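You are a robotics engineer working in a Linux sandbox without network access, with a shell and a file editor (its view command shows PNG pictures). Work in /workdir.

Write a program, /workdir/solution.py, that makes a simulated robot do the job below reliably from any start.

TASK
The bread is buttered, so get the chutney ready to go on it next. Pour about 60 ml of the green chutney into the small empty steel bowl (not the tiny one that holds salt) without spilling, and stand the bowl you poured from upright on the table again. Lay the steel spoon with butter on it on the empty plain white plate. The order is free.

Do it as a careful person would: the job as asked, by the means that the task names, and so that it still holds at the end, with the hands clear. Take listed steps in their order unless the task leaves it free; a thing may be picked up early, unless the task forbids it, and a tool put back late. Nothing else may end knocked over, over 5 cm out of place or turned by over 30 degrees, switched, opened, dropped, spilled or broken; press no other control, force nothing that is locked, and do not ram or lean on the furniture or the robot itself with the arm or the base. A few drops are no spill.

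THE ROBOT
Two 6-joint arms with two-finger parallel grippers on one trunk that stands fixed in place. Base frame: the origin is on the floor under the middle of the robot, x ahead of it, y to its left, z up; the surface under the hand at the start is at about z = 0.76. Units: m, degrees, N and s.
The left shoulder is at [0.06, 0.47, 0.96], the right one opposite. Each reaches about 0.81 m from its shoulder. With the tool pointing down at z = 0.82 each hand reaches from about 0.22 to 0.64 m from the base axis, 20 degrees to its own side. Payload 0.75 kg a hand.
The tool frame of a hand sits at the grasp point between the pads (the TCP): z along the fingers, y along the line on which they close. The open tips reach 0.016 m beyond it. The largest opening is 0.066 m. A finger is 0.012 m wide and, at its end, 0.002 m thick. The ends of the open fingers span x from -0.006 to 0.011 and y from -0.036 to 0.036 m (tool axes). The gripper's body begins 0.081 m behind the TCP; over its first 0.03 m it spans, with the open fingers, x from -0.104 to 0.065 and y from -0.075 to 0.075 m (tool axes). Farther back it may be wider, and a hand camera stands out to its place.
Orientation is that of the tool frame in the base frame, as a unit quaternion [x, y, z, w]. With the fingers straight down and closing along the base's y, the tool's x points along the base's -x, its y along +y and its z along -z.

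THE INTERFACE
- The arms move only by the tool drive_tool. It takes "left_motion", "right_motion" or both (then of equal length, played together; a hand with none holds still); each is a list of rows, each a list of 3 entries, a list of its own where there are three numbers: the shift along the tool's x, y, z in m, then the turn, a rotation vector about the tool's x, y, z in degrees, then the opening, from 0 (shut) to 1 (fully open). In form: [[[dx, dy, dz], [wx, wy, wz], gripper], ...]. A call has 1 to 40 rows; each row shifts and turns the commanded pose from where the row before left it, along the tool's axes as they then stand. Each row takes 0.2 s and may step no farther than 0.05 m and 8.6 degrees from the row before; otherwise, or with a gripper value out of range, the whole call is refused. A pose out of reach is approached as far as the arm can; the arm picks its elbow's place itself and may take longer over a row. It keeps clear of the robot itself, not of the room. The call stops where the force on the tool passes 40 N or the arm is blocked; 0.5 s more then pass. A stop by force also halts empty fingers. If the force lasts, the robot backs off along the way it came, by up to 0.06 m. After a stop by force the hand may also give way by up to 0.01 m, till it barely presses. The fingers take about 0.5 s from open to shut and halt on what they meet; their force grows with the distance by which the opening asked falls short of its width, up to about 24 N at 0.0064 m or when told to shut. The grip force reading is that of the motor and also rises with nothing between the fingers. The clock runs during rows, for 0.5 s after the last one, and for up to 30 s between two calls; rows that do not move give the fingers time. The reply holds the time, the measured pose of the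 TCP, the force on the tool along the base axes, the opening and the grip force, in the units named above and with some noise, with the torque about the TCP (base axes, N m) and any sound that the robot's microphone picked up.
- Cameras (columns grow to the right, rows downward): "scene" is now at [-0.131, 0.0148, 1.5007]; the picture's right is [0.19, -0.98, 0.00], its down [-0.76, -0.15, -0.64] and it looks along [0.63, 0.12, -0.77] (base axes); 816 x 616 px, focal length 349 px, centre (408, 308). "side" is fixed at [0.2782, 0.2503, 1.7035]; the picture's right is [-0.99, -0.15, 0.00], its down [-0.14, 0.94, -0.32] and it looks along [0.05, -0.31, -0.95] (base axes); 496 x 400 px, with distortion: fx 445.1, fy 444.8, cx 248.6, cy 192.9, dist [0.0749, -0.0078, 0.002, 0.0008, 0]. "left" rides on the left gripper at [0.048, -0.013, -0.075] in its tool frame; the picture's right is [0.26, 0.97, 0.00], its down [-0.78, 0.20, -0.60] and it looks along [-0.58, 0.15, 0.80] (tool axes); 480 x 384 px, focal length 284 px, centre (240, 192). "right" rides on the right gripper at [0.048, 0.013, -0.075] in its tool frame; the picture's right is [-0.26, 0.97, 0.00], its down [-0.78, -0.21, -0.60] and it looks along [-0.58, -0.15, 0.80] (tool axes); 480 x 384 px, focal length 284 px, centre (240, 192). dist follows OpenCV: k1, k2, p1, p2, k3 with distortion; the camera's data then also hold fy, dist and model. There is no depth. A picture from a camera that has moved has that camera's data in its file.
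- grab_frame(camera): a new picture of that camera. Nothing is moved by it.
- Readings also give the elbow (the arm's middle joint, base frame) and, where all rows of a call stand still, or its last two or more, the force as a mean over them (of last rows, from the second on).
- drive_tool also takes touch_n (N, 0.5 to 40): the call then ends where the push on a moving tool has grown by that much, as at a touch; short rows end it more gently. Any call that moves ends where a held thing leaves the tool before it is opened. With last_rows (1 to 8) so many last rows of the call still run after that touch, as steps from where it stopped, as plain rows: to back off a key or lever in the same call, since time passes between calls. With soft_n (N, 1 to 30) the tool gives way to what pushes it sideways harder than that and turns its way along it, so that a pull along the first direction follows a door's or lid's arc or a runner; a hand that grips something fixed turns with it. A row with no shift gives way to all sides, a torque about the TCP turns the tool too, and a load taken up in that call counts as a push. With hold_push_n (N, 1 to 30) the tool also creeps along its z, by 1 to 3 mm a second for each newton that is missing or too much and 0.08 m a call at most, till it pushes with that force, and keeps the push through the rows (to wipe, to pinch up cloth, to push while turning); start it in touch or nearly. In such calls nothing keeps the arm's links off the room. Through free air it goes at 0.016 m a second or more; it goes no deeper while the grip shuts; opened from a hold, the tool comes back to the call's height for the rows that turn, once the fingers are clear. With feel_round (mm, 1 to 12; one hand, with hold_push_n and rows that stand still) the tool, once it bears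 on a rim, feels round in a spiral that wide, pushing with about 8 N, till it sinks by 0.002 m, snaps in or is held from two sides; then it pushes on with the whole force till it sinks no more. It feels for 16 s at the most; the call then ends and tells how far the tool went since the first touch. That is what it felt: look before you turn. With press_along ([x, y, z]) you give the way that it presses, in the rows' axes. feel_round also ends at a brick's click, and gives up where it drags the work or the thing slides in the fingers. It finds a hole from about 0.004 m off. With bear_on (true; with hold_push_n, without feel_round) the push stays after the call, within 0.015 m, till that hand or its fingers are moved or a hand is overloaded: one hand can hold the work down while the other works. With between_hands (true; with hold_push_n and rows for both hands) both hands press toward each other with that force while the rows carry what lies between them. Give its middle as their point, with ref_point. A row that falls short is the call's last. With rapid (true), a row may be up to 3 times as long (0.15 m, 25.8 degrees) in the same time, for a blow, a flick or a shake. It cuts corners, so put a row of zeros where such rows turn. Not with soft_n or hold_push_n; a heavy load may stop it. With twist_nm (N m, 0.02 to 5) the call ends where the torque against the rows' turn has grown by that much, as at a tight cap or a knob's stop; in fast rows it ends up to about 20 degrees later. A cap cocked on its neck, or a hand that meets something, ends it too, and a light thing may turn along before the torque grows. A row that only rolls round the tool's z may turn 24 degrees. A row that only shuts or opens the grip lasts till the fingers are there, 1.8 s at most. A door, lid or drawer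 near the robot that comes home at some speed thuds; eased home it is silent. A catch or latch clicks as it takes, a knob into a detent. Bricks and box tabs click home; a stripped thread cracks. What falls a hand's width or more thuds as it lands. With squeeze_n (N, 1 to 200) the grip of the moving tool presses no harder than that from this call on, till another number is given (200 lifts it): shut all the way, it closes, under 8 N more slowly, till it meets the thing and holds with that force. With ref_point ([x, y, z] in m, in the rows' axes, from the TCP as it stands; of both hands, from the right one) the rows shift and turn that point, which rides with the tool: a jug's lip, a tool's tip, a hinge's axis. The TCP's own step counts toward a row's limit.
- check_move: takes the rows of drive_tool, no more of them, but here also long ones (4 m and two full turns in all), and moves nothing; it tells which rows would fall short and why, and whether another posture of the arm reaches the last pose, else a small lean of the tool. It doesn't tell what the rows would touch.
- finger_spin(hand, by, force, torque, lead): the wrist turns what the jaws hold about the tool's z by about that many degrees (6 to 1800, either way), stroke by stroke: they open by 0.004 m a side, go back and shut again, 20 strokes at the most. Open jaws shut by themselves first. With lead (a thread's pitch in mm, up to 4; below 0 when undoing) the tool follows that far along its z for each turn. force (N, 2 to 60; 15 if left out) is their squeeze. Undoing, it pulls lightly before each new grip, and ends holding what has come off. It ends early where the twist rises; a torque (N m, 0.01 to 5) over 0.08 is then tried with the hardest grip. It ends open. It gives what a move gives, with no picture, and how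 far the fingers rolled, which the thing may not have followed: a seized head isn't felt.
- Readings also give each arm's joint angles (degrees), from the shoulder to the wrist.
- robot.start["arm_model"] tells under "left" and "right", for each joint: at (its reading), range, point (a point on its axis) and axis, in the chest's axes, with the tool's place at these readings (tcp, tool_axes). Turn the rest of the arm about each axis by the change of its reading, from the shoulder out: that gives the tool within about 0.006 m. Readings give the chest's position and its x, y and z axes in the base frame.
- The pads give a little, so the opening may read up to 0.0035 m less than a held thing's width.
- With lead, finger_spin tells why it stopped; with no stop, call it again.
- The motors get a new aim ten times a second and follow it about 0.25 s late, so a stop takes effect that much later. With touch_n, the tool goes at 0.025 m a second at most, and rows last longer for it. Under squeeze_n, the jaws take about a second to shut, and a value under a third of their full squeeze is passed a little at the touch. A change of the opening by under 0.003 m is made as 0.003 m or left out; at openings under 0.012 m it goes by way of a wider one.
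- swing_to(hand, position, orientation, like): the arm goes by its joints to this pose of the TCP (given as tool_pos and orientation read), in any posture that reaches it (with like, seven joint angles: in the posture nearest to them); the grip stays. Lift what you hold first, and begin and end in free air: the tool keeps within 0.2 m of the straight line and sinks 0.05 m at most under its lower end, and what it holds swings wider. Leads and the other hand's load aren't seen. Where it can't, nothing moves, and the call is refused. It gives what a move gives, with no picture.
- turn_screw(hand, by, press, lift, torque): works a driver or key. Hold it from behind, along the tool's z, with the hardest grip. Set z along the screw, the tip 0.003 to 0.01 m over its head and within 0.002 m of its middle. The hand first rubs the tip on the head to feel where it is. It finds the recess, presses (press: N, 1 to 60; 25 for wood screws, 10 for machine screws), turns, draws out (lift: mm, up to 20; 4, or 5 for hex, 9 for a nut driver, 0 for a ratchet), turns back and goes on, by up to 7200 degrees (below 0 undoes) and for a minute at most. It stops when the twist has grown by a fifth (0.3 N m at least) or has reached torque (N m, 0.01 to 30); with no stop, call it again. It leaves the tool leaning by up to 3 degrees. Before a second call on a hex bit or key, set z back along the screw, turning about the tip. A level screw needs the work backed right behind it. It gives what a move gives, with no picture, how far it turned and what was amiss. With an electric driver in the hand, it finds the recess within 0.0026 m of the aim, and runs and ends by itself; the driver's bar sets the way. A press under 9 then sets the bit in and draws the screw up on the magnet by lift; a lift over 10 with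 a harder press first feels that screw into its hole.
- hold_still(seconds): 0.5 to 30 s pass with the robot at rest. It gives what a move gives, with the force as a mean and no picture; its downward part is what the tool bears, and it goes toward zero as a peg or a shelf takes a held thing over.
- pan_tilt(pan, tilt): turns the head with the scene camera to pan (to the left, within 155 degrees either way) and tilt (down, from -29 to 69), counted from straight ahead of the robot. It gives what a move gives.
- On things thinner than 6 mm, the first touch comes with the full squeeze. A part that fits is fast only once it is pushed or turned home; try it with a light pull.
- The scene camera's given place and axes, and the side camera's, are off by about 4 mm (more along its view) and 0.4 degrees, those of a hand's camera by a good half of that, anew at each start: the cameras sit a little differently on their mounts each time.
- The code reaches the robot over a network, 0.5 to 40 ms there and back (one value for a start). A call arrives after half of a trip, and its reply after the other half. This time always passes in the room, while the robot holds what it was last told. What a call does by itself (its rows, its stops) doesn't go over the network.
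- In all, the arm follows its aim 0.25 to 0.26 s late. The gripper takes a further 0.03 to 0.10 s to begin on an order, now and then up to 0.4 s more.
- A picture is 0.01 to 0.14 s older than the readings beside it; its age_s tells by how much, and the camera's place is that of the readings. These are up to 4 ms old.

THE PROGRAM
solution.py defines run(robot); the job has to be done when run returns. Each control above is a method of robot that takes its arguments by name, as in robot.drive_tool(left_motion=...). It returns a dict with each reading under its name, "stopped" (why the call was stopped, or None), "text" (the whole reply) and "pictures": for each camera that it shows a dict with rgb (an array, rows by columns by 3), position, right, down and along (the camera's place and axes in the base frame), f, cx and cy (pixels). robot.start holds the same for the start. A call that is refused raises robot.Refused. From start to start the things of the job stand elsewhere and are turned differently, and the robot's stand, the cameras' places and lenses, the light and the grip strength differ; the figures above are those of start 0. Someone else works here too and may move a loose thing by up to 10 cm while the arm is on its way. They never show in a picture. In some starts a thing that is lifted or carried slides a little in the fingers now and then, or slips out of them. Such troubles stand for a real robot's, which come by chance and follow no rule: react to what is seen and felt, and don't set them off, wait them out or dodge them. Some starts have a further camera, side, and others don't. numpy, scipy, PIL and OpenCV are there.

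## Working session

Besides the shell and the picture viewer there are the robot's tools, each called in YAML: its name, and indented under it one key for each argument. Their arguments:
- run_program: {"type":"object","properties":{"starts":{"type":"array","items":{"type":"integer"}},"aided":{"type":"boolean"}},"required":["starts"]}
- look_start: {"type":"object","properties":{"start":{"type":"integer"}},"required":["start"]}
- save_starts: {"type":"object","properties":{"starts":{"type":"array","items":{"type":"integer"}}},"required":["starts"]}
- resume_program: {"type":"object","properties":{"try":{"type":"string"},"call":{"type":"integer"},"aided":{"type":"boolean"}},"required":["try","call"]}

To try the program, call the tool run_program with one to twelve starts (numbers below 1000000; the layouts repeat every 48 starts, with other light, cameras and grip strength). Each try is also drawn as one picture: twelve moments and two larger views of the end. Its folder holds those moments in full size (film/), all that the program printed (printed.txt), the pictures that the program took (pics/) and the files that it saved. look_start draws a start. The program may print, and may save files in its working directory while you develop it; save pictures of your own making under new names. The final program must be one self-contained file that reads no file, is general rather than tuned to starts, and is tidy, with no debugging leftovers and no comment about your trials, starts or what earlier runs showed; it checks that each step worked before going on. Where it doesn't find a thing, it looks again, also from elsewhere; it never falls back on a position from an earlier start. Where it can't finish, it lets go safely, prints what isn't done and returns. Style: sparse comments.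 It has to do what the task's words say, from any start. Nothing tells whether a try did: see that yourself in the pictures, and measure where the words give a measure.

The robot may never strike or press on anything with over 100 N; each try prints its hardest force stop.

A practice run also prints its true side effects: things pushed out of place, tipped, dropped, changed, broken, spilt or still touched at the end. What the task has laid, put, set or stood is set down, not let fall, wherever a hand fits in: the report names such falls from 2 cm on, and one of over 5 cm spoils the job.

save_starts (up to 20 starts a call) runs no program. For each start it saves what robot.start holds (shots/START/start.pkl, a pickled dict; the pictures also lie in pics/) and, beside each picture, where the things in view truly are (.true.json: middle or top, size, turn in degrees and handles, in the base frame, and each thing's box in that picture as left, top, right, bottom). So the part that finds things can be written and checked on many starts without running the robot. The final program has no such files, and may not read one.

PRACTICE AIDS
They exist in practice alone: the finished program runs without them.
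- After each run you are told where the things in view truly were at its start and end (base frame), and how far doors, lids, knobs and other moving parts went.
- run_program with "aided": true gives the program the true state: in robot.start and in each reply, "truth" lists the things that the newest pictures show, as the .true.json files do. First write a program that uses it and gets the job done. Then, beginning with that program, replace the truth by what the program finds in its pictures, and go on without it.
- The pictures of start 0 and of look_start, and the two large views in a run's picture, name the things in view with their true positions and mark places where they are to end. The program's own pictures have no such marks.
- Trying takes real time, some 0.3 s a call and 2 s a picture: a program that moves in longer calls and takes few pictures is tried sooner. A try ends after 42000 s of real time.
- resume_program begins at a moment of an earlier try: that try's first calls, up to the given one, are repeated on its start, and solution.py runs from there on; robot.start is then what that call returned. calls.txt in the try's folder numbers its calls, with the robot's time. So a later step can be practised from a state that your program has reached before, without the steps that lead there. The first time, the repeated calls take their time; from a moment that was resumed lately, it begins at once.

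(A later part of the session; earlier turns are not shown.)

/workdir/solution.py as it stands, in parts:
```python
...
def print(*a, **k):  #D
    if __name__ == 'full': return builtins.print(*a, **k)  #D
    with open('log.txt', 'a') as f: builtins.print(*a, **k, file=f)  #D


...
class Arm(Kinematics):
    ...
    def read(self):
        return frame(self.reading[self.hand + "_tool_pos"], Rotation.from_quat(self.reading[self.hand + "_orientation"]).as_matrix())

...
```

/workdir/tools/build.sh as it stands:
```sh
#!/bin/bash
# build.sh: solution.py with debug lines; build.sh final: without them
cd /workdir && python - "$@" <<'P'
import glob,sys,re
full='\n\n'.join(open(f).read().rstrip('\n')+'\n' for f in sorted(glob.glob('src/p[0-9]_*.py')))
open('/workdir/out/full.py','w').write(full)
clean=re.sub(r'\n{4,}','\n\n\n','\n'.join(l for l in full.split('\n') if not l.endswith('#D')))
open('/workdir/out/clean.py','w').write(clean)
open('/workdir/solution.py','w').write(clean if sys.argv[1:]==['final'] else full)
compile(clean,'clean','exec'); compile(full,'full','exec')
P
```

run_program:
  starts: [21,25,27,29,32,33,34,35]
  aided: true

```text
start 21: the program ran to its end; ended at 239 s after 158 calls; force stops 0; side effects: none; picture: runs/032_start21/film.png
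truly, at the start (base frame, m): steel bowl of green chutney middle [0.497, -0.149, 0.782], turned -13.0 degrees; small steel dip bowl middle [0.526, 0.054, 0.778], turned 70.0 degrees; plank table top [0.47, -0.05, 0.76], turned -90.0 degrees; steel butter spoon middle [0.303, -0.181, 0.766], turned 77.0 degrees; side plate middle [0.36, 0.215, 0.77], turned -90.0 degrees; butter-smeared bread slice middle [0.312, 0.017, 0.786]; bread slice middle [0.298, 0.012, 0.773]; speckled side plate middle [0.296, 0.01, 0.769], turned -90.0 degrees; tomato slice middle [0.358, 0.393, 0.774], turned -15.0 degrees; tomato slice middle [0.364, 0.402, 0.767], turned -7.0 degrees; tomato slice middle [0.295, 0.41, 0.767], turned 33.0 degrees; steel plate of salad slices middle [0.34, 0.455, 0.769], turned -90.0 degrees; tomato slice middle [0.325, 0.463, 0.768], turned 171.0 degrees; block of soft butter middle [0.635, 0.311, 0.777]; cucumber slice middle [0.399, 0.479, 0.766], turned 156.0 degrees; steel butter dish middle [0.635, 0.31, 0.767], turned -90.0 degrees
truly, at the end (base frame, m): steel bowl of green chutney middle [0.496, -0.149, 0.782], turned -1.0 degrees; small steel dip bowl middle [0.526, 0.054, 0.778], turned 70.0 degrees; plank table top [0.47, -0.05, 0.76], turned -90.0 degrees; steel butter spoon middle [0.336, 0.175, 0.777], turned 71.0 degrees; side plate middle [0.36, 0.215, 0.77], turned -90.0 degrees; tomato slice middle [0.325, 0.463, 0.768], turned 171.0 degrees; cucumber slice middle [0.316, 0.517, 0.767], turned 151.0 degrees; cucumber slice middle [0.358, 0.504, 0.771], turned 170.0 degrees; tomato slice middle [0.295, 0.41, 0.767], turned 33.0 degrees; steel plate of salad slices middle [0.34, 0.455, 0.769], turned -90.0 degrees; tomato slice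 middle [0.358, 0.393, 0.774], turned -15.0 degrees; cucumber slice middle [0.364, 0.513, 0.766], turned -95.0 degrees; tomato slice middle [0.364, 0.402, 0.767], turned -7.0 degrees; cucumber slice middle [0.399, 0.479, 0.766], turned 156.0 degrees; lunch box lid middle [0.53, -0.473, 0.827], turned to -0.0 degrees (shut 0.0, open 105.0); boiled potato slice middle [0.366, 0.648, 0.768], turned 171.0 degrees
truly, parts that move: lunch box lid turns from 0 (shut) to 105 (open) degrees: -0 at the start, -0 to -0 on the way, -0 at the end; sandwich press lid turns from 0 (shut) to 100 (open) degrees: -0 at the start, -0 to -0 on the way, -0 at the end; tomato ketchup bottle flip lid turns from 0 (shut) to 150 (open) degrees: -0 at the start, -0 to -0 on the way, -0 at the end; dial turns from 0 (shut) to 355 (open) degrees: 0 at the start, 0 to 0 on the way, 0 at the end

start 25: the program ran to its end; ended at 234 s after 140 calls; force stops 0; side effects: none; picture: runs/032_start25/film.png
truly, at the start (base frame, m): steel bowl of green chutney middle [0.531, -0.194, 0.782], turned -10.0 degrees; small steel dip bowl middle [0.542, 0.158, 0.778], turned -14.0 degrees; plank table top [0.47, 0.0, 0.76], turned -90.0 degrees; steel butter spoon middle [0.303, -0.131, 0.766], turned 77.0 degrees; side plate middle [0.36, 0.265, 0.77], turned -90.0 degrees; butter-smeared bread slice middle [0.312, 0.067, 0.786]; bread slice middle [0.298, 0.062, 0.773]; speckled side plate middle [0.297, 0.059, 0.769], turned -90.0 degrees; tomato slice middle [0.358, 0.443, 0.774], turned -15.0 degrees; tomato ketchup bottle flip lid middle [0.675, -0.25, 0.96], turned to -0.0 degrees (shut 0.0, open 150.0); tomato slice middle [0.364, 0.452, 0.767], turned -7.0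 degrees; tomato slice middle [0.295, 0.46, 0.767], turned 33.0 degrees; tomato ketchup bottle middle [0.675, -0.25, 0.858], turned -98.0 degrees; lunch box lid middle [0.53, -0.423, 0.827], turned to -0.0 degrees (shut 0.0, open 105.0); tiny steel salt bowl middle [0.652, -0.155, 0.774], turned -90.0 degrees; steel plate of salad slices middle [0.34, 0.505, 0.769], turned -90.0 degrees
truly, at the end (base frame, m): steel bowl of green chutney middle [0.494, 0.011, 0.782], turned -4.0 degrees; small steel dip bowl middle [0.542, 0.158, 0.778], turned -14.0 degrees; plank table top [0.47, 0.0, 0.76], turned -90.0 degrees; steel butter spoon middle [0.352, 0.241, 0.777], turned 74.0 degrees; side plate middle [0.36, 0.265, 0.77], turned -90.0 degrees; tomato slice middle [0.358, 0.443, 0.774], turned -15.0 degrees; tomato slice middle [0.295, 0.46, 0.767], turned 33.0 degrees; tomato slice middle [0.325, 0.513, 0.768], turned 171.0 degrees; tomato slice middle [0.364, 0.452, 0.767], turned -7.0 degrees; steel plate of salad slices middle [0.34, 0.505, 0.769], turned -90.0 degrees; cucumber slice middle [0.358, 0.554, 0.771], turned 170.0 degrees; cucumber slice middle [0.317, 0.566, 0.767], turned 151.0 degrees; cucumber slice middle [0.364, 0.563, 0.766], turned -95.0 degrees; cucumber slice middle [0.399, 0.528, 0.766], turned 156.0 degrees; sandwich press lid middle [0.407, -0.695, 0.853], turned to -0.0 degrees (shut 0.0, open 100.0); lunch box lid middle [0.53, -0.423, 0.827], turned to -0.0 degrees (shut 0.0, open 105.0)
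truly, parts that move: tomato ketchup bottle flip lid turns from 0 (shut) to 150 (open) degrees: -0 at the start, -0 to -0 on the way, -0 at the end; lunch box lid turns from 0 (shut) to 105 (open) degrees: -0 at the start, -0 to -0 on the way, -0 at the end; sandwich press lid turns from 0 (shut) to 100 (open) degrees: -0 at the start, -0 to -0 on the way, -0 at the end; sandwich press switch turns from -7 (shut) to 7 (open) degrees: -7 at the start, -7 to -7 on the way, -7 at the end; dial turns from 0 (shut) to 355 (open) degrees: 0 at the start, 0 to 0 on the way, 0 at the end

start 27: the program ran to its end; ended at 283 s after 175 calls; force stops 0; side effects: none; picture: runs/032_start27/film.png
truly, at the start (base frame, m): steel bowl of green chutney middle [0.536, -0.241, 0.782], turned -109.0 degrees; small steel dip bowl middle [0.544, 0.046, 0.778], turned 103.0 degrees; plank table top [0.47, -0.05, 0.76], turned -90.0 degrees; steel butter spoon middle [0.303, -0.181, 0.766], turned 77.0 degrees; side plate middle [0.36, 0.215, 0.77], turned -90.0 degrees; butter-smeared bread slice middle [0.312, 0.017, 0.786]; bread slice middle [0.298, 0.012, 0.773]; speckled side plate middle [0.296, 0.009, 0.769], turned -90.0 degrees; tomato ketchup bottle flip lid middle [0.675, -0.3, 0.96], turned to -0.0 degrees (shut 0.0, open 150.0); tomato ketchup bottle middle [0.675, -0.3, 0.858], turned -98.0 degrees; tiny steel salt bowl middle [0.652, -0.205, 0.774], turned -90.0 degrees; tomato slice middle [0.358, 0.393, 0.774], turned -15.0 degrees; lunch box lid middle [0.53, -0.473, 0.827], turned to -0.0 degrees (shut 0.0, open 105.0); tomato slice middle [0.364, 0.402, 0.767], turned -7.0 degrees; tomato slice middle [0.295, 0.41, 0.767], turned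 33.0 degrees; lunch box middle [0.53, -0.47, 0.782], turned -2.0 degrees
truly, at the end (base frame, m): steel bowl of green chutney middle [0.456, -0.033, 0.782], turned -102.0 degrees; small steel dip bowl middle [0.544, 0.046, 0.778], turned 103.0 degrees; plank table top [0.47, -0.05, 0.76], turned -90.0 degrees; steel butter spoon middle [0.331, 0.202, 0.777], turned 73.0 degrees; side plate middle [0.357, 0.213, 0.77], turned -88.0 degrees; tomato slice middle [0.325, 0.463, 0.768], turned 171.0 degrees; cucumber slice middle [0.358, 0.504, 0.771], turned 170.0 degrees; cucumber slice middle [0.316, 0.516, 0.767], turned 151.0 degrees; steel plate of salad slices middle [0.34, 0.455, 0.769], turned -90.0 degrees; tomato slice middle [0.295, 0.41, 0.767], turned 33.0 degrees; tomato slice middle [0.358, 0.393, 0.774], turned -15.0 degrees; cucumber slice middle [0.364, 0.513, 0.766], turned -95.0 degrees; tomato slice middle [0.364, 0.402, 0.767], turned -7.0 degrees; cucumber slice middle [0.399, 0.478, 0.766], turned 156.0 degrees; lunch box lid middle [0.53, -0.473, 0.827], turned to -0.0 degrees (shut 0.0, open 105.0); boiled potato slice middle [0.366, 0.648, 0.768], turned 171.0 degrees
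truly, parts that move: tomato ketchup bottle flip lid turns from 0 (shut) to 150 (open) degrees: -0 at the start, -0 to -0 on the way, -0 at the end; lunch box lid turns from 0 (shut) to 105 (open) degrees: -0 at the start, -0 to -0 on the way, -0 at the end; dial turns from 0 (shut) to 355 (open) degrees: 0 at the start, 0 to 0 on the way, 0 at the end; sandwich press lid turns from 0 (shut) to 100 (open) degrees: -0 at the start, -0 to -0 on the way, -0 at the end

start 29: the program ran to its end; ended at 210 s after 126 calls; force stops 0; side effects: none; picture: runs/032_start29/film.png
truly, at the start (base frame, m): steel bowl of green chutney middle [0.534, -0.177, 0.782], turned -27.0 degrees; small steel dip bowl middle [0.583, 0.014, 0.778], turned -154.0 degrees; plank table top [0.52, 0.0, 0.76], turned -90.0 degrees; steel butter spoon middle [0.353, -0.131, 0.766], turned 77.0 degrees; side plate middle [0.41, 0.265, 0.77], turned -90.0 degrees; butter-smeared bread slice middle [0.362, 0.067, 0.786]; bread slice middle [0.348, 0.062, 0.773]; speckled side plate middle [0.346, 0.06, 0.769], turned -90.0 degrees; tomato slice middle [0.408, 0.443, 0.774], turned -15.0 degrees; tomato slice middle [0.345, 0.46, 0.767], turned 33.0 degrees; tomato slice middle [0.414, 0.452, 0.767], turned -7.0 degrees; steel plate of salad slices middle [0.39, 0.505, 0.769], turned -90.0 degrees; tomato slice middle [0.375, 0.513, 0.768], turned 171.0 degrees
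truly, at the end (base frame, m): steel bowl of green chutney middle [0.535, -0.177, 0.782], turned -26.0 degrees; small steel dip bowl middle [0.583, 0.014, 0.778], turned -154.0 degrees; plank table top [0.52, 0.0, 0.76], turned -90.0 degrees; steel butter spoon middle [0.404, 0.251, 0.777], turned 67.0 degrees; side plate middle [0.41, 0.265, 0.77], turned -90.0 degrees; tomato slice middle [0.345, 0.46, 0.767], turned 33.0 degrees; tomato slice middle [0.375, 0.513, 0.768], turned 171.0 degrees; tomato slice middle [0.408, 0.443, 0.774], turned -15.0 degrees; steel plate of salad slices middle [0.39, 0.505, 0.769], turned -90.0 degrees; cucumber slice middle [0.366, 0.567, 0.767], turned 151.0 degrees; tomato slice middle [0.414, 0.452, 0.767], turned -7.0 degrees; cucumber slice middle [0.408, 0.554, 0.771], turned 170.0 degrees; cucumber slice middle [0.414, 0.563, 0.766], turned -95.0 degrees; cucumber slice middle [0.449, 0.529, 0.766], turned 156.0 degrees; sandwich press lid middle [0.457, -0.695, 0.853], turned to -0.0 degrees (shut 0.0, open 100.0); lunch box lid middle [0.58, -0.423, 0.827], turned to -0.0 degrees (shut 0.0, open 105.0)
truly, parts that move: sandwich press lid turns from 0 (shut) to 100 (open) degrees: -0 at the start, -0 to -0 on the way, -0 at the end; lunch box lid turns from 0 (shut) to 105 (open) degrees: -0 at the start, -0 to -0 on the way, -0 at the end; tomato ketchup bottle flip lid turns from 0 (shut) to 150 (open) degrees: -0 at the start, -0 to -0 on the way, -0 at the end; dial turns from 0 (shut) to 355 (open) degrees: 0 at the start, 0 to 0 on the way, 0 at the end

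start 32: the program ran to its end; ended at 423 s after 267 calls; force stops 0; side effects: none; picture: runs/032_start32/film.png
truly, at the start (base frame, m): steel bowl of green chutney middle [0.462, -0.275, 0.782], turned 104.0 degrees; small steel dip bowl middle [0.538, 0.127, 0.778], turned -89.0 degrees; plank table top [0.47, -0.05, 0.76], turned -90.0 degrees; steel butter spoon middle [0.303, -0.181, 0.766], turned 77.0 degrees; side plate middle [0.328, 0.214, 0.77], turned 93.0 degrees; butter-smeared bread slice middle [0.312, 0.017, 0.786]; bread slice middle [0.298, 0.012, 0.773]; speckled side plate middle [0.296, 0.01, 0.769], turned -90.0 degrees; tomato slice middle [0.358, 0.393, 0.774], turned -15.0 degrees; tomato slice middle [0.364, 0.402, 0.767], turned -7.0 degrees; tomato slice middle [0.295, 0.41, 0.767], turned 33.0 degrees; steel plate of salad slices middle [0.34, 0.455, 0.769], turned -90.0 degrees; tomato slice middle [0.325, 0.463, 0.768], turned 171.0 degrees; block of soft butter middle [0.635, 0.311, 0.777]; steel butter dish middle [0.635, 0.31, 0.767], turned -90.0 degrees; cucumber slice middle [0.399, 0.479, 0.766], turned 156.0 degrees
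truly, at the end (base frame, m): steel bowl of green chutney middle [0.491, -0.008, 0.782], turned 117.0 degrees; small steel dip bowl middle [0.538, 0.127, 0.778], turned -89.0 degrees; plank table top [0.47, -0.05, 0.76], turned -90.0 degrees; steel butter spoon middle [0.323, 0.178, 0.777], turned 72.0 degrees; side plate middle [0.328, 0.214, 0.77], turned 93.0 degrees; tomato slice middle [0.325, 0.463, 0.768], turned 171.0 degrees; cucumber slice middle [0.358, 0.504, 0.771], turned 170.0 degrees; cucumber slice middle [0.316, 0.517, 0.767], turned 151.0 degrees; tomato slice middle [0.295, 0.41, 0.767], turned 33.0 degrees; steel plate of salad slices middle [0.34, 0.455, 0.769], turned -90.0 degrees; tomato slice middle [0.358, 0.393, 0.774], turned -15.0 degrees; cucumber slice middle [0.364, 0.513, 0.766], turned -95.0 degrees; tomato slice middle [0.364, 0.402, 0.767], turned -7.0 degrees; cucumber slice middle [0.399, 0.479, 0.766], turned 156.0 degrees; lunch box lid middle [0.53, -0.473, 0.827], turned to -0.0 degrees (shut 0.0, open 105.0); boiled potato slice middle [0.366, 0.648, 0.768], turned 171.0 degrees
truly, parts that move: lunch box lid turns from 0 (shut) to 105 (open) degrees: -0 at the start, -0 to -0 on the way, -0 at the end; sandwich press lid turns from 0 (shut) to 100 (open) degrees: -0 at the start, -0 to -0 on the way, -0 at the end; sandwich press switch turns from -7 (shut) to 7 (open) degrees: -7 at the start, -7 to -7 on the way, -7 at the end; tomato ketchup bottle flip lid turns from 0 (shut) to 150 (open) degrees: -0 at the start, -0 to -0 on the way, -0 at the end; dial turns from 0 (shut) to 355 (open) degrees: 0 at the start, 0 to 0 on the way, 0 at the end

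start 33: the program ran to its end; ended at 274 s after 173 calls; force stops 1, the hardest at 47 N; side effects: none; picture: runs/032_start33/film.png
truly, at the start (base frame, m): steel bowl of green chutney middle [0.569, -0.266, 0.782], turned -169.0 degrees; small steel dip bowl middle [0.598, -0.068, 0.778], turned 115.0 degrees; plank table top [0.52, -0.05, 0.76], turned -90.0 degrees; steel butter spoon middle [0.353, -0.181, 0.766], turned 77.0 degrees; side plate middle [0.41, 0.215, 0.77], turned -90.0 degrees; butter-smeared bread slice middle [0.362, 0.017, 0.786]; bread slice middle [0.348, 0.012, 0.773]; speckled side plate middle [0.346, 0.009, 0.769], turned -90.0 degrees; tomato slice middle [0.408, 0.393, 0.774], turned -15.0 degrees; tomato slice middle [0.345, 0.41, 0.767], turned 33.0 degrees; tomato slice middle [0.414, 0.402, 0.767], turned -7.0 degrees; tomato ketchup bottle flip lid middle [0.725, -0.3, 0.96], turned to -0.0 degrees (shut 0.0, open 150.0); lunch box lid middle [0.58, -0.473, 0.827], turned to -0.0 degrees (shut 0.0, open 105.0); steel plate of salad slices middle [0.39, 0.455, 0.769], turned -90.0 degrees; lunch box middle [0.58, -0.47, 0.782], turned -2.0 degrees; tomato slice middle [0.375, 0.463, 0.768], turned 171.0 degrees
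truly, at the end (base frame, m): steel bowl of green chutney middle [0.57, -0.272, 0.782], turned -175.0 degrees; small steel dip bowl middle [0.598, -0.068, 0.778], turned 115.0 degrees; plank table top [0.52, -0.05, 0.76], turned -90.0 degrees; steel butter spoon middle [0.383, 0.193, 0.777], turned 59.0 degrees; side plate middle [0.41, 0.215, 0.77], turned -90.0 degrees; tomato slice middle [0.375, 0.463, 0.768], turned 171.0 degrees; tomato slice middle [0.345, 0.41, 0.767], turned 33.0 degrees; cucumber slice middle [0.366, 0.516, 0.767], turned 151.0 degrees; steel plate of salad slices middle [0.39, 0.455, 0.769], turned -90.0 degrees; cucumber slice middle [0.408, 0.504, 0.771], turned 170.0 degrees; tomato slice middle [0.408, 0.393, 0.774], turned -15.0 degrees; cucumber slice middle [0.414, 0.513, 0.766], turned -95.0 degrees; tomato slice middle [0.414, 0.402, 0.767], turned -7.0 degrees; cucumber slice middle [0.449, 0.478, 0.766], turned 156.0 degrees; boiled potato slice middle [0.416, 0.648, 0.768], turned 171.0 degrees; onion slice middle [0.333, 0.685, 0.766], turned 160.0 degrees
truly, parts that move: tomato ketchup bottle flip lid turns from 0 (shut) to 150 (open) degrees: -0 at the start, -0 to -0 on the way, -0 at the end; lunch box lid turns from 0 (shut) to 105 (open) degrees: -0 at the start, -0 to -0 on the way, -0 at the end; sandwich press lid turns from 0 (shut) to 100 (open) degrees: -0 at the start, -0 to -0 on the way, -0 at the end; dial turns from 0 (shut) to 355 (open) degrees: 0 at the start, 0 to 0 on the way, 0 at the end

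start 34: the program ran to its end; ended at 416 s after 265 calls; force stops 0; side effects: none; picture: runs/032_start34/film.png
truly, at the start (base frame, m): steel bowl of green chutney middle [0.496, -0.14, 0.782], turned -143.0 degrees; small steel dip bowl middle [0.517, 0.095, 0.778], turned -177.0 degrees; plank table top [0.47, -0.05, 0.76], turned -90.0 degrees; steel butter spoon middle [0.303, -0.181, 0.766], turned 77.0 degrees; side plate middle [0.331, 0.215, 0.77], turned -88.0 degrees; butter-smeared bread slice middle [0.312, 0.017, 0.786]; bread slice middle [0.298, 0.012, 0.773]; speckled side plate middle [0.296, 0.009, 0.769], turned -90.0 degrees; tomato slice middle [0.358, 0.393, 0.774], turned -15.0 degrees; tomato slice middle [0.364, 0.402, 0.767], turned -7.0 degrees; tomato slice middle [0.295, 0.41, 0.767], turned 33.0 degrees; tomato ketchup bottle flip lid middle [0.675, -0.3, 0.96], turned to -0.0 degrees (shut 0.0, open 150.0); steel plate of salad slices middle [0.34, 0.455, 0.769], turned -90.0 degrees; tomato slice middle [0.325, 0.463, 0.768], turned 171.0 degrees; block of soft butter middle [0.635, 0.311, 0.777]; steel butter dish middle [0.635, 0.31, 0.767], turned -90.0 degrees
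truly, at the end (base frame, m): steel bowl of green chutney middle [0.474, -0.03, 0.782], turned -141.0 degrees; small steel dip bowl middle [0.517, 0.095, 0.778], turned -177.0 degrees; plank table top [0.47, -0.05, 0.76], turned -90.0 degrees; steel butter spoon middle [0.309, 0.192, 0.777], turned 68.0 degrees; side plate middle [0.331, 0.215, 0.77], turned -88.0 degrees; tomato slice middle [0.325, 0.463, 0.768], turned 171.0 degrees; cucumber slice middle [0.358, 0.504, 0.771], turned 170.0 degrees; cucumber slice middle [0.316, 0.516, 0.767], turned 151.0 degrees; tomato slice middle [0.295, 0.41, 0.767], turned 33.0 degrees; steel plate of salad slices middle [0.34, 0.455, 0.769], turned -90.0 degrees; tomato slice middle [0.358, 0.393, 0.774], turned -15.0 degrees; cucumber slice middle [0.364, 0.513, 0.766], turned -95.0 degrees; tomato slice middle [0.364, 0.402, 0.767], turned -7.0 degrees; cucumber slice middle [0.399, 0.478, 0.766], turned 156.0 degrees; lunch box lid middle [0.53, -0.473, 0.827], turned to -0.0 degrees (shut 0.0, open 105.0); boiled potato slice middle [0.366, 0.648, 0.768], turned 171.0 degrees
truly, parts that move: tomato ketchup bottle flip lid turns from 0 (shut) to 150 (open) degrees: -0 at the start, -0 to -0 on the way, -0 at the end; lunch box lid turns from 0 (shut) to 105 (open) degrees: -0 at the start, -0 to -0 on the way, -0 at the end; sandwich press lid turns from 0 (shut) to 100 (open) degrees: -0 at the start, -0 to -0 on the way, -0 at the end; sandwich press switch turns from -7 (shut) to 7 (open) degrees: -7 at the start, -7 to -7 on the way, -7 at the end; dial turns from 0 (shut) to 355 (open) degrees: 0 at the start, 0 to 0 on the way, 0 at the end

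start 35: the program ran to its end; ended at 202 s after 121 calls; force stops 0; side effects: none; picture: runs/032_start35/film.png
truly, at the start (base frame, m): steel bowl of green chutney middle [0.425, -0.244, 0.782], turned -108.0 degrees; small steel dip bowl middle [0.461, -0.109, 0.778], turned -46.0 degrees; plank table top [0.47, -0.05, 0.76], turned -90.0 degrees; steel butter spoon middle [0.303, -0.181, 0.766], turned 77.0 degrees; side plate middle [0.36, 0.215, 0.77], turned -90.0 degrees; butter-smeared bread slice middle [0.312, 0.017, 0.786]; bread slice middle [0.298, 0.012, 0.773]; speckled side plate middle [0.296, 0.009, 0.769], turned -90.0 degrees; tomato ketchup bottle flip lid middle [0.675, -0.3, 0.96], turned to -0.0 degrees (shut 0.0, open 150.0); lunch box lid middle [0.53, -0.473, 0.827], turned to -0.0 degrees (shut 0.0, open 105.0); tomato ketchup bottle middle [0.675, -0.3, 0.858], turned -98.0 degrees; lunch box middle [0.53, -0.47, 0.782], turned -2.0 degrees
truly, at the end (base frame, m): steel bowl of green chutney middle [0.425, -0.242, 0.782], turned -114.0 degrees; small steel dip bowl middle [0.461, -0.109, 0.778], turned -46.0 degrees; plank table top [0.47, -0.05, 0.76], turned -90.0 degrees; steel butter spoon middle [0.349, 0.183, 0.777], turned 70.0 degrees; side plate middle [0.36, 0.215, 0.77], turned -90.0 degrees; tomato slice middle [0.325, 0.463, 0.768], turned 171.0 degrees; cucumber slice middle [0.358, 0.504, 0.771], turned 170.0 degrees; cucumber slice middle [0.316, 0.516, 0.767], turned 151.0 degrees; tomato slice middle [0.295, 0.41, 0.767], turned 33.0 degrees; steel plate of salad slices middle [0.34, 0.455, 0.769], turned -90.0 degrees; tomato slice middle [0.358, 0.393, 0.774], turned -15.0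 degrees; cucumber slice middle [0.364, 0.513, 0.766], turned -95.0 degrees; tomato slice middle [0.364, 0.402, 0.767], turned -7.0 degrees; cucumber slice middle [0.399, 0.478, 0.766], turned 156.0 degrees; lunch box lid middle [0.53, -0.473, 0.827], turned to -0.0 degrees (shut 0.0, open 105.0); boiled potato slice middle [0.366, 0.648, 0.768], turned 171.0 degrees
truly, parts that move: tomato ketchup bottle flip lid turns from 0 (shut) to 150 (open) degrees: -0 at the start, -0 to -0 on the way, -0 at the end; lunch box lid turns from 0 (shut) to 105 (open) degrees: -0 at the start, -0 to -0 on the way, -0 at the end; sandwich press lid turns from 0 (shut) to 100 (open) degrees: -0 at the start, -0 to -0 on the way, -0 at the end; dial turns from 0 (shut) to 355 (open) degrees: 0 at the start, 0 to 0 on the way, 0 at the end
```

```bash
cd /workdir && python tools/brief.py 032_start21 032_start25 032_start27 032_start32 032_start33 032_start34 | cut -c1-330; for s in 29 35; do tail -1 runs/032_start$s/log.txt; done
```

```text
===== 032_start21
spoon plan right -6.0 grasp [-0.038 0 0.0081] [0.6428 0 -0.766 ] rest [0.3444 0.1847 0.837 ] 70 touch_down -12.1
chutney plan right -7.6 dir 150 [-5 -0.6 -0.5 -1.4 59 112 ]
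HOLD 0.0048 0.0048 px 0.0 area 29894 tilt 3
LOOK 0 tilt 0.0 w 0.0048 model
HOLD 0.0048 0.0048 px 0.0 area 29894 tilt 3 | 0.0048 0.0 t4 | 0.0048 0.0 t3
LOOK 1 tilt 25 true tilt 24 lip [12 8 66] w 0.0048 held 0.71 off [4.8 1.2 6.7] angle 2.4 tilt 24.2
LOOK 2 tilt 33 true tilt 32 lip [6 3 47] w 0.0048 held 0.77 off [0.1 0.2 0.9] angle 0.9 tilt 32.0
LOOK 3 tilt 45 true tilt 45 lip [4 -1 44] w 0.0048 held 0.67 off [3.5 -4.3 2.6] angle 1.0 tilt 44.5
  pour: 48:0#4[-1,11,23]w0.0048 51:4 54:21 54:29 55:29 57:31#9[0,11,16] 59:31 61:39 61:44 61:48 33:53#14[-0,5,50]w0.0041
LOOK 15 tilt 25 true tilt 28 lip [3 17 55] w 0.0041 held 0.54 off [8.4 2 -1.7] angle 4.6 tilt 25.6
LOOK 16 tilt 33 true tilt 35 lip [-7 15 45] w 0.0041 held 0.56 off [2.2 -0.3 3.8] angle 0.8 tilt 32.6
  pour: 48:53#17[-13,16,32]w0.0041 49:53 50:53 52:53 53:53 54:53 55:53 56:53 58:53 59:53 60:53 61:53 62:53 64:53 65:53 66:53 67:53 68:57 33:62
Done: about 62 ml poured.
===== 032_start25
spoon plan left -4.3 grasp [-0.005 0 0.0089] [-0.5 0 -0.866] rest [0.3559 0.2527 0.837 ] 70 touch_down -11.8
chutney plan right -7.2 relay [0.48 -0 0.826]
HOLD 0.0032 0.0032 px 0.0 area 28119 tilt 2 | 0.0032 0.0 t2 | 0.0032 0.0 t2 | 0.0032 0.0 t3 | 0.0032 0.0 t2 touch_down -1.9
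chutney plan left -5.1 dir 210 [-1.4 -1.5 -0.8 -1.4 26 104 ]
HOLD 0.0043 0.0043 px 0.0 area 18813 tilt 1
LOOK 0 tilt 0.0 w 0.0043 model
HOLD 0.0043 0.0043 px 0.0 area 18813 tilt 2 | 0.0043 0.0 t2 | 0.0043 0.0 t3 | 0.0043 0.0 t3 | 0.0043 0.0 t3
LOOK 1 tilt 25 true tilt 25 lip [10 -11 73] w 0.0043 held 0.81 off [-4.5 -14.8 -0.7] angle 1.7 tilt 24.1
LOOK 2 tilt 33 true tilt 34 lip [10 10 52] w 0.0043 held 0.69 off [2 5.5 -1.7] angle 1.4 tilt 34.4
LOOK 3 tilt 45 true tilt 45 lip [6 2 40] w 0.0043 held 0.7 off [-0.5 2 -0.9] angle 0.5 tilt 45.1
  pour: 48:0#4[7,0,36]w0.0043 57:10 60:10 63:19#9[0,-2,26] 66:35 66:45 67:45 68:45 69:44 70:51 70:53 72:56 33:63#18[12,2,50]
Done: about 63 ml poured.
===== 032_start27
spoon plan right -6.2 grasp [-0.038 0 0.0081] [0.6428 0 -0.766 ] rest [0.3483 0.1867 0.837 ] 70 touch_down -17.8
chutney plan right -9.7 relay [0.46 -0.04 0.826]
HOLD 0.0031 0.0031 px 0.0 area 22940 tilt 3 | 0.0031 0.0 t5 | 0.0031 0.0 t5 | 0.0031 0.0 t6 | 0.0031 0.0 t6 touch_down -12.8
chutney plan left -5.7 dir 210 [-2.5 -1.3 -0.5 -1.4 47 104 ]
HOLD 0.004 0.004 px 0.0 area 23897 tilt 2
LOOK 0 tilt 0.0 w 0.004 model
HOLD 0.004 0.004 px 0.0 area 23897 tilt 2 | 0.004 0.0 t3 | 0.004 0.0 t2 | 0.004 0.0 t3
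LOOK 1 tilt 25 true tilt 23 lip [13 -5 68] w 0.004 held 0.52 off [-3.8 -9.1 2.2] angle 4.3 tilt 22.6
LOOK 2 tilt 33 true tilt 34 lip [9 7 57] w 0.004 held 0.52 off [3.8 6.2 2.1] angle 1.3 tilt 34.1
LOOK 3 tilt 33 true tilt 33 lip [5 0 53] w 0.004 held 0.53 off [-3.6 -2.2 -0.9] angle 1.1 tilt 32.6
LOOK 4 tilt 45 true tilt 45 lip [12 5 41] w 0.004 held 0.68 off [3.6 3.4 3.1] angle 1.1 tilt 44.4
  pour: 48:0#5[8,1,34]w0.004 57:None 60:0 63:2 66:7 69:6 72:6 75:15 78:23#15[10,7,31] 78:28 79:29 81:28 83:28 85:47 86:47 87:45 88:45 89:47 90:47 92:47 93:51 93:54 33:63#29[6,-1,55]
Done: about 63 ml poured.
===== 032_start32
spoon plan right -5.7 grasp [-0.038 0 0.0081] [0.6428 0 -0.766 ] rest [0.3172 0.1864 0.837 ] 70 touch_down 0.1
chutney plan right -6.8 relay [0.48 -0 0.826]
HOLD 0.0029 0.0042 px 25.0 area 25226 tilt 8
the chutney bowl has slid in the fingers
chutney plan right -6.2 relay [0.48 -0 0.826]
HOLD 0.004 0.004 px 0.0 area 24578 tilt 3 | 0.0048 28.2 t10
the chutney bowl has slid in the fingers
chutney plan right -5.9 relay [0.48 -0 0.826]
HOLD 0.0036 0.0036 px 0.0 area 23260 tilt 4 | 0.0036 0.0 t5 | 0.0036 0.0 t5 | 0.0036 0.0 t5 | 0.0036 0.0 t4 | 0.0036 0.0 t4 touch_down -8.4
chutney plan left -3.9 dir 225 [-0.9 -1.7 0.1 -1.4 22 104 ]
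HOLD 0.0036 0.0042 px 3.0 area 32079 tilt 8
the chutney bowl has slid in the fingers
chutney plan left -2.9 dir 210 [-0.4 -1.6 0.5 -1.4 21 112 ]
HOLD 0.0036 0.0036 px 0.0 area 31955 tilt 1
LOOK 0 tilt 0.0 w 0.0036 model
HOLD 0.0036 0.0036 px 0.0 area 31955 tilt 2 | 0.0036 0.0 t1 | 0.0036 0.0 t1 | 0.0036 0.0 t2
LOOK 1 tilt 25 true tilt 24 lip [6 -11 62] w 0.0036 held 0.57 off [-13.3 -12.1 -4.2] angle 2.0 tilt 24.2
LOOK 2 tilt 33 true tilt 33 lip [11 10 53] w 0.0036 held 0.49 off [0.5 3.9 2.5] angle 1.7 tilt 31.4
LOOK 3 tilt 45 true tilt 46 lip [11 8 39] w 0.0036 held 0.71 off [-1.2 3.2 -1.2] angle 1.6 tilt 46.0
  pour: 48:0#4[9,5,34]w0.0036 60:None 63:0 69:4#11[11,10,26] 72:4 75:17 78:21 78:23 81:23 84:23 87:29 87:32 89:31 91:34 93:36 94:34 96:36 97:41 98:41 99:41 100:50 100:48 102:48 103:48 104:51 105:51 106:51 108:51 109:53 110:53 111:54 33:60#39[12,4,51]
Done: about 60 ml poured.
===== 032_start33
spoon plan right -7.0 grasp [-0.038 0 0.0081] [0.6428 0 -0.766 ] rest [0.3833 0.1841 0.837 ] 60
the right arm was stopped: stopped in row 1 (right hand): the force on the tool passed its limit at 47 N (the readings are from after the stop); the commanded pose is now
spoon plan right -6.7 grasp [-0.038 0 0.0081] [0.6428 0 -0.766 ] rest [0.3833 0.1841 0.837 ] 60 touch_down -12.7
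chutney plan right -5.8 dir 150 [-3.3 -0.7 -0.5 -1.4 34 104 ]
HOLD 0.0042 0.0042 px 0.0 area 29606 tilt 3
LOOK 0 tilt 0.0 w 0.0042 model
HOLD 0.0042 0.0042 px 0.0 area 29606 tilt 2 | 0.0042 0.0 t1 | 0.0042 0.0 t0
LOOK 1 tilt 25 true tilt 24 lip [24 9 72] w 0.0042 held 0.77 off [15.5 0.3 7.9] angle 1.8 tilt 24.1
LOOK 2 tilt 33 true tilt 32 lip [8 -5 57] w 0.0042 held 0.8 off [2.8 -2.6 3.2] angle 0.3 tilt 32.5
LOOK 3 tilt 45 true tilt 44 lip [8 3 29] w 0.0042 held 0.77 off [1.2 0.3 2.2] angle 1.1 tilt 43.4
  pour: 48:0#4[7,-2,38]w0.0042 69:10 72:21 72:25 73:25 75:28 77:28 80:35 80:42 80:42 82:41 83:41 84:42 85:42 86:44 88:47 89:48 90:48 91:48 92:50 94:50 95:50 96:53 97:56#33[12,-1,39] 33:63#34[0,-0,48]
Done: about 63 ml poured.
===== 032_start34
spoon plan right -5.2 grasp [-0.038 0 0.0081] [0.6428 0 -0.766 ] rest [0.3117 0.1955 0.837 ] 70 touch_down -13.7
chutney plan right -9.0 relay [0.46 -0.04 0.826]
HOLD 0.0038 0.0036 px 0.0 area 32629 tilt 3 | 0.0036 0.0 t3 | 0.0036 0.0 t4 touch_down -1.6
chutney plan left -5.0 dir 225 [-1.6 -1.6 -0.5 -1.4 22 104 ]
HOLD 0.0043 0.005 px 18.0 area 32003 tilt 13
the chutney bowl has slid in the fingers
chutney plan left -4.7 dir 225 [-1.6 -1.6 -0.1 -1.4 22 104 ]
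HOLD 0.004 0.0038 px 0.0 area 31580 tilt 2
LOOK 0 tilt 0.0 w 0.0038 model
HOLD 0.004 0.0038 px 0.0 area 31580 tilt 2 | 0.0038 0.0 t2 | 0.0036 0.0 t2 | 0.0036 0.0 t2
LOOK 1 tilt 25 true tilt 24 lip [7 -21 58] w 0.0036 held 0.71 off [-6 -22.5 -1.1] angle 3.1 tilt 24.9
LOOK 2 tilt 33 true tilt 33 lip [10 9 55] w 0.0036 held 0.79 off [1.8 4.8 2.7] angle 0.2 tilt 33.3
LOOK 3 tilt 45 true tilt 44 lip [8 5 42] w 0.0036 held 0.75 off [0.6 2.6 3.2] angle 0.4 tilt 44.6
  pour: 48:0#4[8,4,36]w0.0036 60:None 63:None 66:0 69:4 72:6 75:12 78:20 81:23#15[13,7,34] 84:24 86:24 89:31 89:34w0.0029 33:39
LOOK 21 tilt 25 true tilt 25 lip [12 -9 66] w 0.0029 held 0.44 off [0.9 -14.4 -4.2] angle 5.1 tilt 27.2
LOOK 22 tilt 33 true tilt 32 lip [8 4 56] w 0.0029 held 0.41 off [-0.9 4.2 2.2] angle 2.2 tilt 32.0
  pour: 73:42#23[14,11,36]w0.0029 75:42 76:42 77:44 78:42 79:44 81:42 82:42 83:44 84:42 85:42 87:42 88:42 89:42 90:42 91:42 93:42 94:42 95:42 96:44 97:42 99:44 100:45 101:42 102:45 103:47#48[19,8,34] 104:47 104:51 104:59 33:63#52[10,4,54]
Done: about 63 ml poured.
Done: about 59 ml poured.
Done: about 62 ml poured.
```

```bash
cd /workdir && head -32 runs/032_start33/log.txt | cut -c1-420; sed -n 1,22p runs/032_start33/calls.txt | cut -c1-200
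```

```text
   t 3.8 right 16 miss [-0.5  1.   2.6] q [ -0. -26. 112.   1.  90.  -0.] lead [ 0.2 -0.7  0.4 -0.7  0.3  0.3] F 12 w 0.066
   resync [-0.5  0.   0.   0.   0.   0. ]
   t 8.5 left 21 miss [-0.8  0.3  1.7] q [  1. -25. 112.  -1.  90.   1.] lead [-0.5 -0.8  0.3  1.   0.2 -0.8] F 13 w 0.066
round 0.0495 0.83 [ 0.558 -0.258  0.804]
round 0.0388 0.89 [ 0.586 -0.062  0.796]
round 0.0993 0.68 [0.4   0.216 0.78 ]
spoon score 0.8 [ 0.346 -0.18   0.769] 80
spoon score 0.87 [ 0.348 -0.174  0.769] 76.0
   true steel butter spoon [0.353, -0.181, 0.766] tilt 5 yaw 77.0 [-5.  7.  3.]
   true side plate [0.41, 0.215, 0.77] tilt 0 yaw -90.0 [-10.   1.  10.]
spoon plan right -7.0 grasp [-0.038   0.      0.0081] [ 0.6428  0.     -0.766 ] rest [0.3833 0.1841 0.837 ] 60
   t 17.6 right 23 miss [ 1.  -0.7  0.6] q [  28.   12.  136.   85.   28. -124.] lead [ 0.3  0.7  0.4  0.5 -0.5 -0.5] F 4 w 0.0429
   vacated spoon 0.0 cm2
   vacated plate 0.0 cm2
   vacated source 0.0 cm2
   vacated dip 0.0 cm2
spoon score 0.77 [ 0.352 -0.188  0.769] 82.0
aside -0.0112 along -0.0126
   t 19.0 right 3 miss [-1.9  3.4  1.9] q [  28.   18.  134.   92.   29. -133.] lead [-0.4  1.  -0.4  0.4  0.4 -1.1] F 11 w 0.0429
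   t 19.7 right 1 miss [ 0.2  0.4 -0.5] q [  27.   18.  134.   92.   29. -135.] lead [-0.3  0.8 -0.3 -0.4  0.1 -0.1] F 10 w 0.0429
spoon score 0.67 [ 0.3609 -0.1547  0.769 ] 76.0
aside 0.0034 along 0.0218
   t 20.8 right 2 miss [0.5 1.  0.2] q [  28.   21.  135.   99.   29. -140.] lead [ 0.2  0.7  0.5 -0.1 -0.5  0.2] F 6 w 0.0429
the right arm was stopped: stopped in row 1 (right hand): the force on the tool passed its limit at 47 N (the readings are from after the stop); the commanded pose is now the measured one
   t 31.7 right 31 miss [-1.1 -2.5 -1.4] q [ -1. -25. 112.   0.  90.  -1.] lead [ 0.6  1.  -0.9 -0.8  0.4  1.2] F 13 w 0.066
round 0.0495 0.82 [ 0.558 -0.258  0.804]
round 0.0388 0.89 [ 0.586 -0.062  0.796]
round 0.0993 0.69 [0.4   0.216 0.78 ]
spoon score 0.8 [ 0.344 -0.176  0.769] 70
spoon score 0.93 [ 0.342 -0.174  0.769] 74.0
   true steel butter spoon [0.348, -0.179, 0.766] tilt 5 yaw 74.0 [-6.  5.  3.]
   true side plate [0.41, 0.215, 0.77] tilt 0 yaw -90.0 [-10.   1.  10.]
1 3.8 s drive_tool
2 8.5 s drive_tool
3 9.6 s pan_tilt
4 9.7 s grab_frame
5 17.6 s drive_tool
6 17.6 s grab_frame
7 17.7 s grab_frame
8 19.0 s drive_tool
9 19.7 s drive_tool
10 19.7 s grab_frame
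11 20.8 s drive_tool
12 24.1 s drive_tool
13 25.0 s drive_tool
14 31.7 s drive_tool
15 32.8 s pan_tilt
16 32.8 s grab_frame
17 40.6 s drive_tool
18 40.6 s grab_frame
19 40.8 s grab_frame
20 42.0 s drive_tool
21 42.7 s drive_tool
22 42.8 s grab_frame
```

```bash
cd /workdir && grep -n -A60 "LOOK 0 " runs/032_start21/log.txt | cut -c1-230 | head -90
```

```text
64:LOOK 0 tilt 0.0 dip 0.88 [-1.4  1.4  0.8] w 0.0048 model 
65-   t 79.7 right 6 miss [-4.1  0.  -5.4] q [ 30.  36.  97.  65.  18. -70.] lead [-0.4  0.2 -0.6 -1.  -0.2  1. ] F 16 w 0.0048
66-HOLD 0.0048 0.0048 px 0.0 area 29894 tilt 3
67-   t 82.1 right 9 miss [ 1.  -0.5  1.4] q [ 34.  35.  86.  39.  22. -40.] lead [-0.2 -2.4 -0.7 -1.   0.3  1.2] F 11 w 0.0048
68-HOLD 0.0048 0.0048 px 0.0 area 29894 tilt 4
69-   t 83.7 right 5 miss [-0.9  0.7  0.3] q [ 37.  41.  74.  26.  25. -24.] lead [-0.4  0.2 -0.5  0.2 -0.1 -0.3] F 23 w 0.0048
70-HOLD 0.0048 0.0048 px 0.0 area 29894 tilt 3
71-   t 86.8 right 12 miss [-0.9  1.2 -3.2] q [ 45.  48.  60. -26.  25.  12.] lead [-0.4 -0.3  0.  -0.4 -0.6  0.2] F 24 w 0.0048
72-LOOK 1 tilt 25 dip 0.88 [-0.9 -0.2 -0.4] true tilt 24 lip [12.  8. 66.] w 0.0048 model [ 7. 11. 60.]
73-   held 0.71 off [4.8 1.2 6.7] angle 2.4 tilt 24.2
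74-   t 88.8 right 5 miss [-1.7  1.5 -4.1] q [ 48.  51.  57. -43.  28.  23.] lead [-0.3 -0.2 -0.2 -0.6 -0.1  0.7] F 28 w 0.0048
75-LOOK 2 tilt 33 dip 0.89 [-1.   0.4  0. ] true tilt 32 lip [ 6.  3. 47.] w 0.0048 model [ 5.  0. 47.]
76-   held 0.77 off [0.1 0.2 0.9] angle 0.9 tilt 32.0
77-   t 91.3 right 7 miss [1.2 2.8 5.5] q [ 51.  51.  60. -70.  31.  42.] lead [-0.3 -0.1  0.9 -1.2 -0.1  0.8] F 7 w 0.0048
78-LOOK 3 tilt 45 dip 0.88 [-1.   1.   0.3] true tilt 45 lip [ 4. -1. 44.] w 0.0048 model [ 4. -3. 44.]
79-   held 0.67 off [ 3.5 -4.3  2.6] angle 1.0 tilt 44.5
80-   t 92.9 right 3 miss [-0.7 -1.3 -7.2] q [ 52.  51.  63. -77.  33.  46.] lead [-0.2 -0.4  0.6 -1.   0.   0.9] F 9 w 0.0048
81-LOOK 4 tilt 48 dip 0.78 [-1.4 -0.4 -0.4] true tilt 49 lip [-1. 11. 23.] w 0.0048 model [ 3.  2. 26.]
82-   ML 0.0 0
83-   t 97.2 right 3 miss [-0.3 -0.8  0.7] q [ 53.  51.  64. -82.  34.  50.] lead [-0.1  0.5 -0.3  0.1  0.6 -0.3] F 8 w 0.0048
84-LOOK 5 tilt 51.0 dip 0.7 [-1.5  0.8  0.5] true tilt 52 lip [-2. 10. 30.] w 0.0048 model [ 3.  2. 33.]
85-   ML 3.9 0.13
86-   t 101.7 right 3 miss [-1.4 -1.2 -7.2] q [ 54.  52.  63. -85.  37.  50.] lead [-0.2 -0.  -0.3 -0.9  0.3  0.6] F 22 w 0.0048
87-LOOK 6 tilt 54.0 dip 0.63 [-1.4 -1.2 -0.9] true tilt 55 lip [-1.  9. 23.] w 0.0048 model [ 4.  1. 25.]
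88-   ML 21.3 0.13
89-   t 105.7 right 1 miss [-0.3  2.   7.9] q [ 54.  51.  63. -86.  37.  51.] lead [-0.3 -2.2 -0.1 -1.  -0.2  0.6] F 21 w 0.0048
90-LOOK 7 tilt 54.3 dip 0.83 [-1.  -0.1  0. ] true tilt 55 lip [-1.  7. 40.] w 0.0048 model [ 4. -1. 42.]
91-   ML 29.4 0.18
92-   t 109.6 right 1 miss [0.2 1.  9.1] q [ 54.  50.  64. -88.  37.  52.] lead [-0.3  0.8 -0.8  0.3  0.7 -0.5] F 6 w 0.0048
93-LOOK 8 tilt 54.6 dip 0.83 [-1.  -0.   0.1] true tilt 56 lip [-2.  8. 35.] w 0.0048 model [ 2.  0. 37.]
94-   ML 29.4 0.18
95-   t 113.8 right 2 miss [ -2.4  -2.4 -12.4] q [ 54.  52.  64. -88.  39.  53.] lead [-0.3  0.1 -0.4 -0.7  0.2  0. ] F 19 w 0.0048
96-LOOK 9 tilt 56.8 dip 0.67 [-1.4  0.9  0.6] true tilt 57 lip [ 0. 11. 16.] w 0.0048 model [ 5.  2. 19.]
97-   ML 30.8 0.13
98-   t 118.2 right 3 miss [ 0.3  0.2 -4. ] q [ 55.  52.  64. -92.  40.  54.] lead [-0.3 -0.4 -0.1 -0.6  0.1  0.3] F 20 w 0.0048
99-LOOK 10 tilt 58.8 dip 0.67 [-1.1  0.9  0.7] true tilt 60 lip [-2.  8. 24.] w 0.0048 model [ 2. -1. 26.]
100-   ML 30.8 0.14
101-   t 122.4 right 2 miss [ 2.3  0.4 -1. ] q [ 55.  53.  63. -94.  41.  55.] lead [-0.1 -0.5  0.7 -0.9  0.2  0.7] F 14 w 0.0048
102-LOOK 11 tilt 60.8 dip 0.71 [-1.2  0.2  0.3] true tilt 61 lip [-4.  7. 26.] w 0.0048 model [ 1. -2. 28.]
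103-   ML 39.3 0.15
104-   t 126.4 right 1 miss [ 1.   0.6 -2. ] q [ 55.  53.  64. -94.  42.  55.] lead [-0.1 -2.8  1.2 -0.8  0.1  0.5] F 27 w 0.0046
105-LOOK 12 tilt 61.1 dip 0.72 [-1.2 -0.   0.1] true tilt 62 lip [-3.  8. 25.] w 0.0046 model [ 3. -0. 25.]
106-   ML 43.7 0.17
107-   t 129.3 right 1 miss [-0.4 -0.7 -3.5] q [ 55.  52.  65. -95.  42.  55.] lead [-0.  -2.9  0.8 -0.2  0.3  0. ] F 23 w 0.0046
108-LOOK 13 tilt 61.4 dip 0.63 [-1.3 -0.6 -0.4] true tilt 62 lip [-2. 11. 24.] w 0.0046 model [ 3.  2. 25.]
109-   ML 48.1 0.15
110-   t 132.0 right 1 miss [0.3 0.8 1.6] q [ 56.  52.  64. -95.  42.  55.] lead [-0.  -2.8  0.  -0.9  0.3  0.9] F 9 w 0.0042
111-   t 135.3 right 14 miss [-1.5  0.4 -0.6] q [ 48.  50.  58. -47.  29.  26.] lead [-0.5 -2.9 -0.   0.3 -0.7 -0.2] F 9 w 0.0041
112-LOOK 14 tilt 33 dip 0.8 [-1.2 -0.4  0. ] true tilt 36 lip [-0.  5. 50.] w 0.0041 model [ 4. -0. 56.]
113-   ML 52.7 0.2
114-   t 145.4 right 4 miss [-0.2 -0.4 -0. ] q [ 45.  48.  61. -31.  27.  15.] lead [-0.5 -2.7  0.6  0.4 -0.5 -0.3] F 31 w 0.0041
115-LOOK 15 tilt 25 dip 0.7 [-1.2 -1.5 -0.6] true tilt 28 lip [ 3. 17. 55.] w 0.0041 model [ 5. 12. 63.]
116-   held 0.54 off [ 8.4  2.  -1.7] angle 4.6 tilt 25.6
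117-   t 147.4 right 5 miss [-2.2 -0.6 -3.8] q [ 48.  51.  55. -42.  36.  21.] lead [-0.3 -0.1 -0.5 -0.3  0.   0. ] F 29 w 0.0041
118-LOOK 16 tilt 33 dip 0.82 [-1.1 -1.8 -0.9] true tilt 35 lip [-7. 15. 45.] w 0.0041 model [ 4.  1. 47.]
119-   held 0.56 off [ 2.2 -0.3  3.8] angle 0.8 tilt 32.6
120-   t 151.4 right 15 miss [1.1 0.1 0.4] q [ 52.  51.  59. -69.  39.  37.] lead [-0.1 -0.1  1.  -1.2  0.   1. ] F 7 w 0.0041
121-LOOK 17 tilt 48 dip 0.8 [-1.2 -1.3 -0.6] true tilt 50 lip [-13.  16.  32.] w 0.0041 model [ 2. -0. 35.]
122-   ML 52.7 0.2
123-   t 154.1 right 1 miss [-0.2  0.1 -1.4] q [ 52.  51.  60. -71.  39.  39.] lead [-0.1 -0.2  0.9 -1.2  0.3  1.1] F 8 w 0.0041
124-LOOK 18 tilt 49.2 dip 0.76 [-1.2 -1.3 -0.6] true tilt 51 lip [-11.  17.  30.] w 0.0041 model [ 3.  1. 32.]
```

```bash
cd /workdir && cp -r src src_032 && bash tools/build.sh final && wc solution.py && (python -m pyflakes solution.py 2>&1 | head; python -m pycodestyle --max-line-length=160 solution.py 2>&1 | head -20); grep -n -E "VERBOSE|TRUTH|LOG|FITS|LINE\b|pickle|builtins|#D|open\(|truth" solution.py; grep -n "#" solution.py | cut -c1-170; awk 'length>140' solution.py | wc -l; python - <<'P'
import ast,re
src=open('/workdir/solution.py').read()
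tree=ast.parse(src)
names=set()
for n in ast.walk(tree):
    if isinstance(n,(ast.FunctionDef,ast.ClassDef)): names.add(n.name)
    if isinstance(n,ast.Name) and isinstance(n.ctx,ast.Store): names.add(n.id)
    if isinstance(n,ast.Attribute) and isinstance(n.ctx,ast.Store): names.add(n.attr)
    if isinstance(n,ast.arg): names.add(n.arg)
    if isinstance(n,ast.alias): names.add((n.asname or n.name).split('.')[0])
print([k for k in sorted(names) if len(re.findall(r'\b'+re.escape(k)+r'\b',src))<2])
lines=src.split('\n')
for i,l in enumerate(lines):
    if re.match(r'(def|class) ',l) and not (lines[i-1]=='' and (lines[i-2]=='' or lines[i-2].startswith('# ---'))): print('blank?',i,l)
    if l.startswith('# ---') and not (lines[i-1]==lines[i-2]==''): print('blank?',i,l)
P
```

```text
 1232  7210 59489 solution.py
python3.13: No module named pyflakes
python3.13: No module named pycodestyle
201:SPOON_OUTLINE = ([-0.092, -0.085, -0.07, -0.04, -0.01, 0.015, 0.024, 0.035, 0.05, 0.065, 0.08, 0.092],
303:            beyond = abs(v) - np.interp(u, *SPOON_OUTLINE)
406:            z, covered = at[2, 3], abs(v) < np.interp(u, *SPOON_OUTLINE, left=0, right=0)
18:# Round things: outer radius, height of the rim, depth of the inner floor.
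22:# Both bowls' wall: share of the radius against share of the height below the rim.
31:# ---------------------------------------------------------------- geometry
132:# ---------------------------------------------------------------- arms
135:# Balls that cover the hand behind its fingertips: x, y, z, radius in tool axes.
197:# ---------------------------------------------------------------- sight
200:# The spoon's half width along its length, from the end of the handle to the tip.
318:    # Ratios of colours tell an edge from a shadow, but only their plain difference puts it in the right place.
380:        # One view gives no heights, so each kind of colour stands for the tallest thing that has it.
476:    # Against the light the surface begins with a glint, and the shade below that must not count as a second edge.
482:    # The thick chutney lies as a heap, so its line may slope to the side and toward the camera.
491:# ---------------------------------------------------------------- driving
495:# The joints stick: by so many degrees the aim has to run ahead of each, turning back and turning forth.
656:# ---------------------------------------------------------------- planning
662:# Against the tilt: the lip's height over the other bowl's rim, and how far it is held toward the shoulder.
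666:# The chutney clings and falls behind the lip. How steep it has to be poured depends on how thick it is.
921:# ---------------------------------------------------------------- the job
925:# The chutney falls in lumps, and the last of them while its bowl is being righted.
1021:        # The watching arm creeps a little.
1193:            # A bowl that has slid hangs lower, and pressing on its rim would tip it.
5
['OTHER']
```

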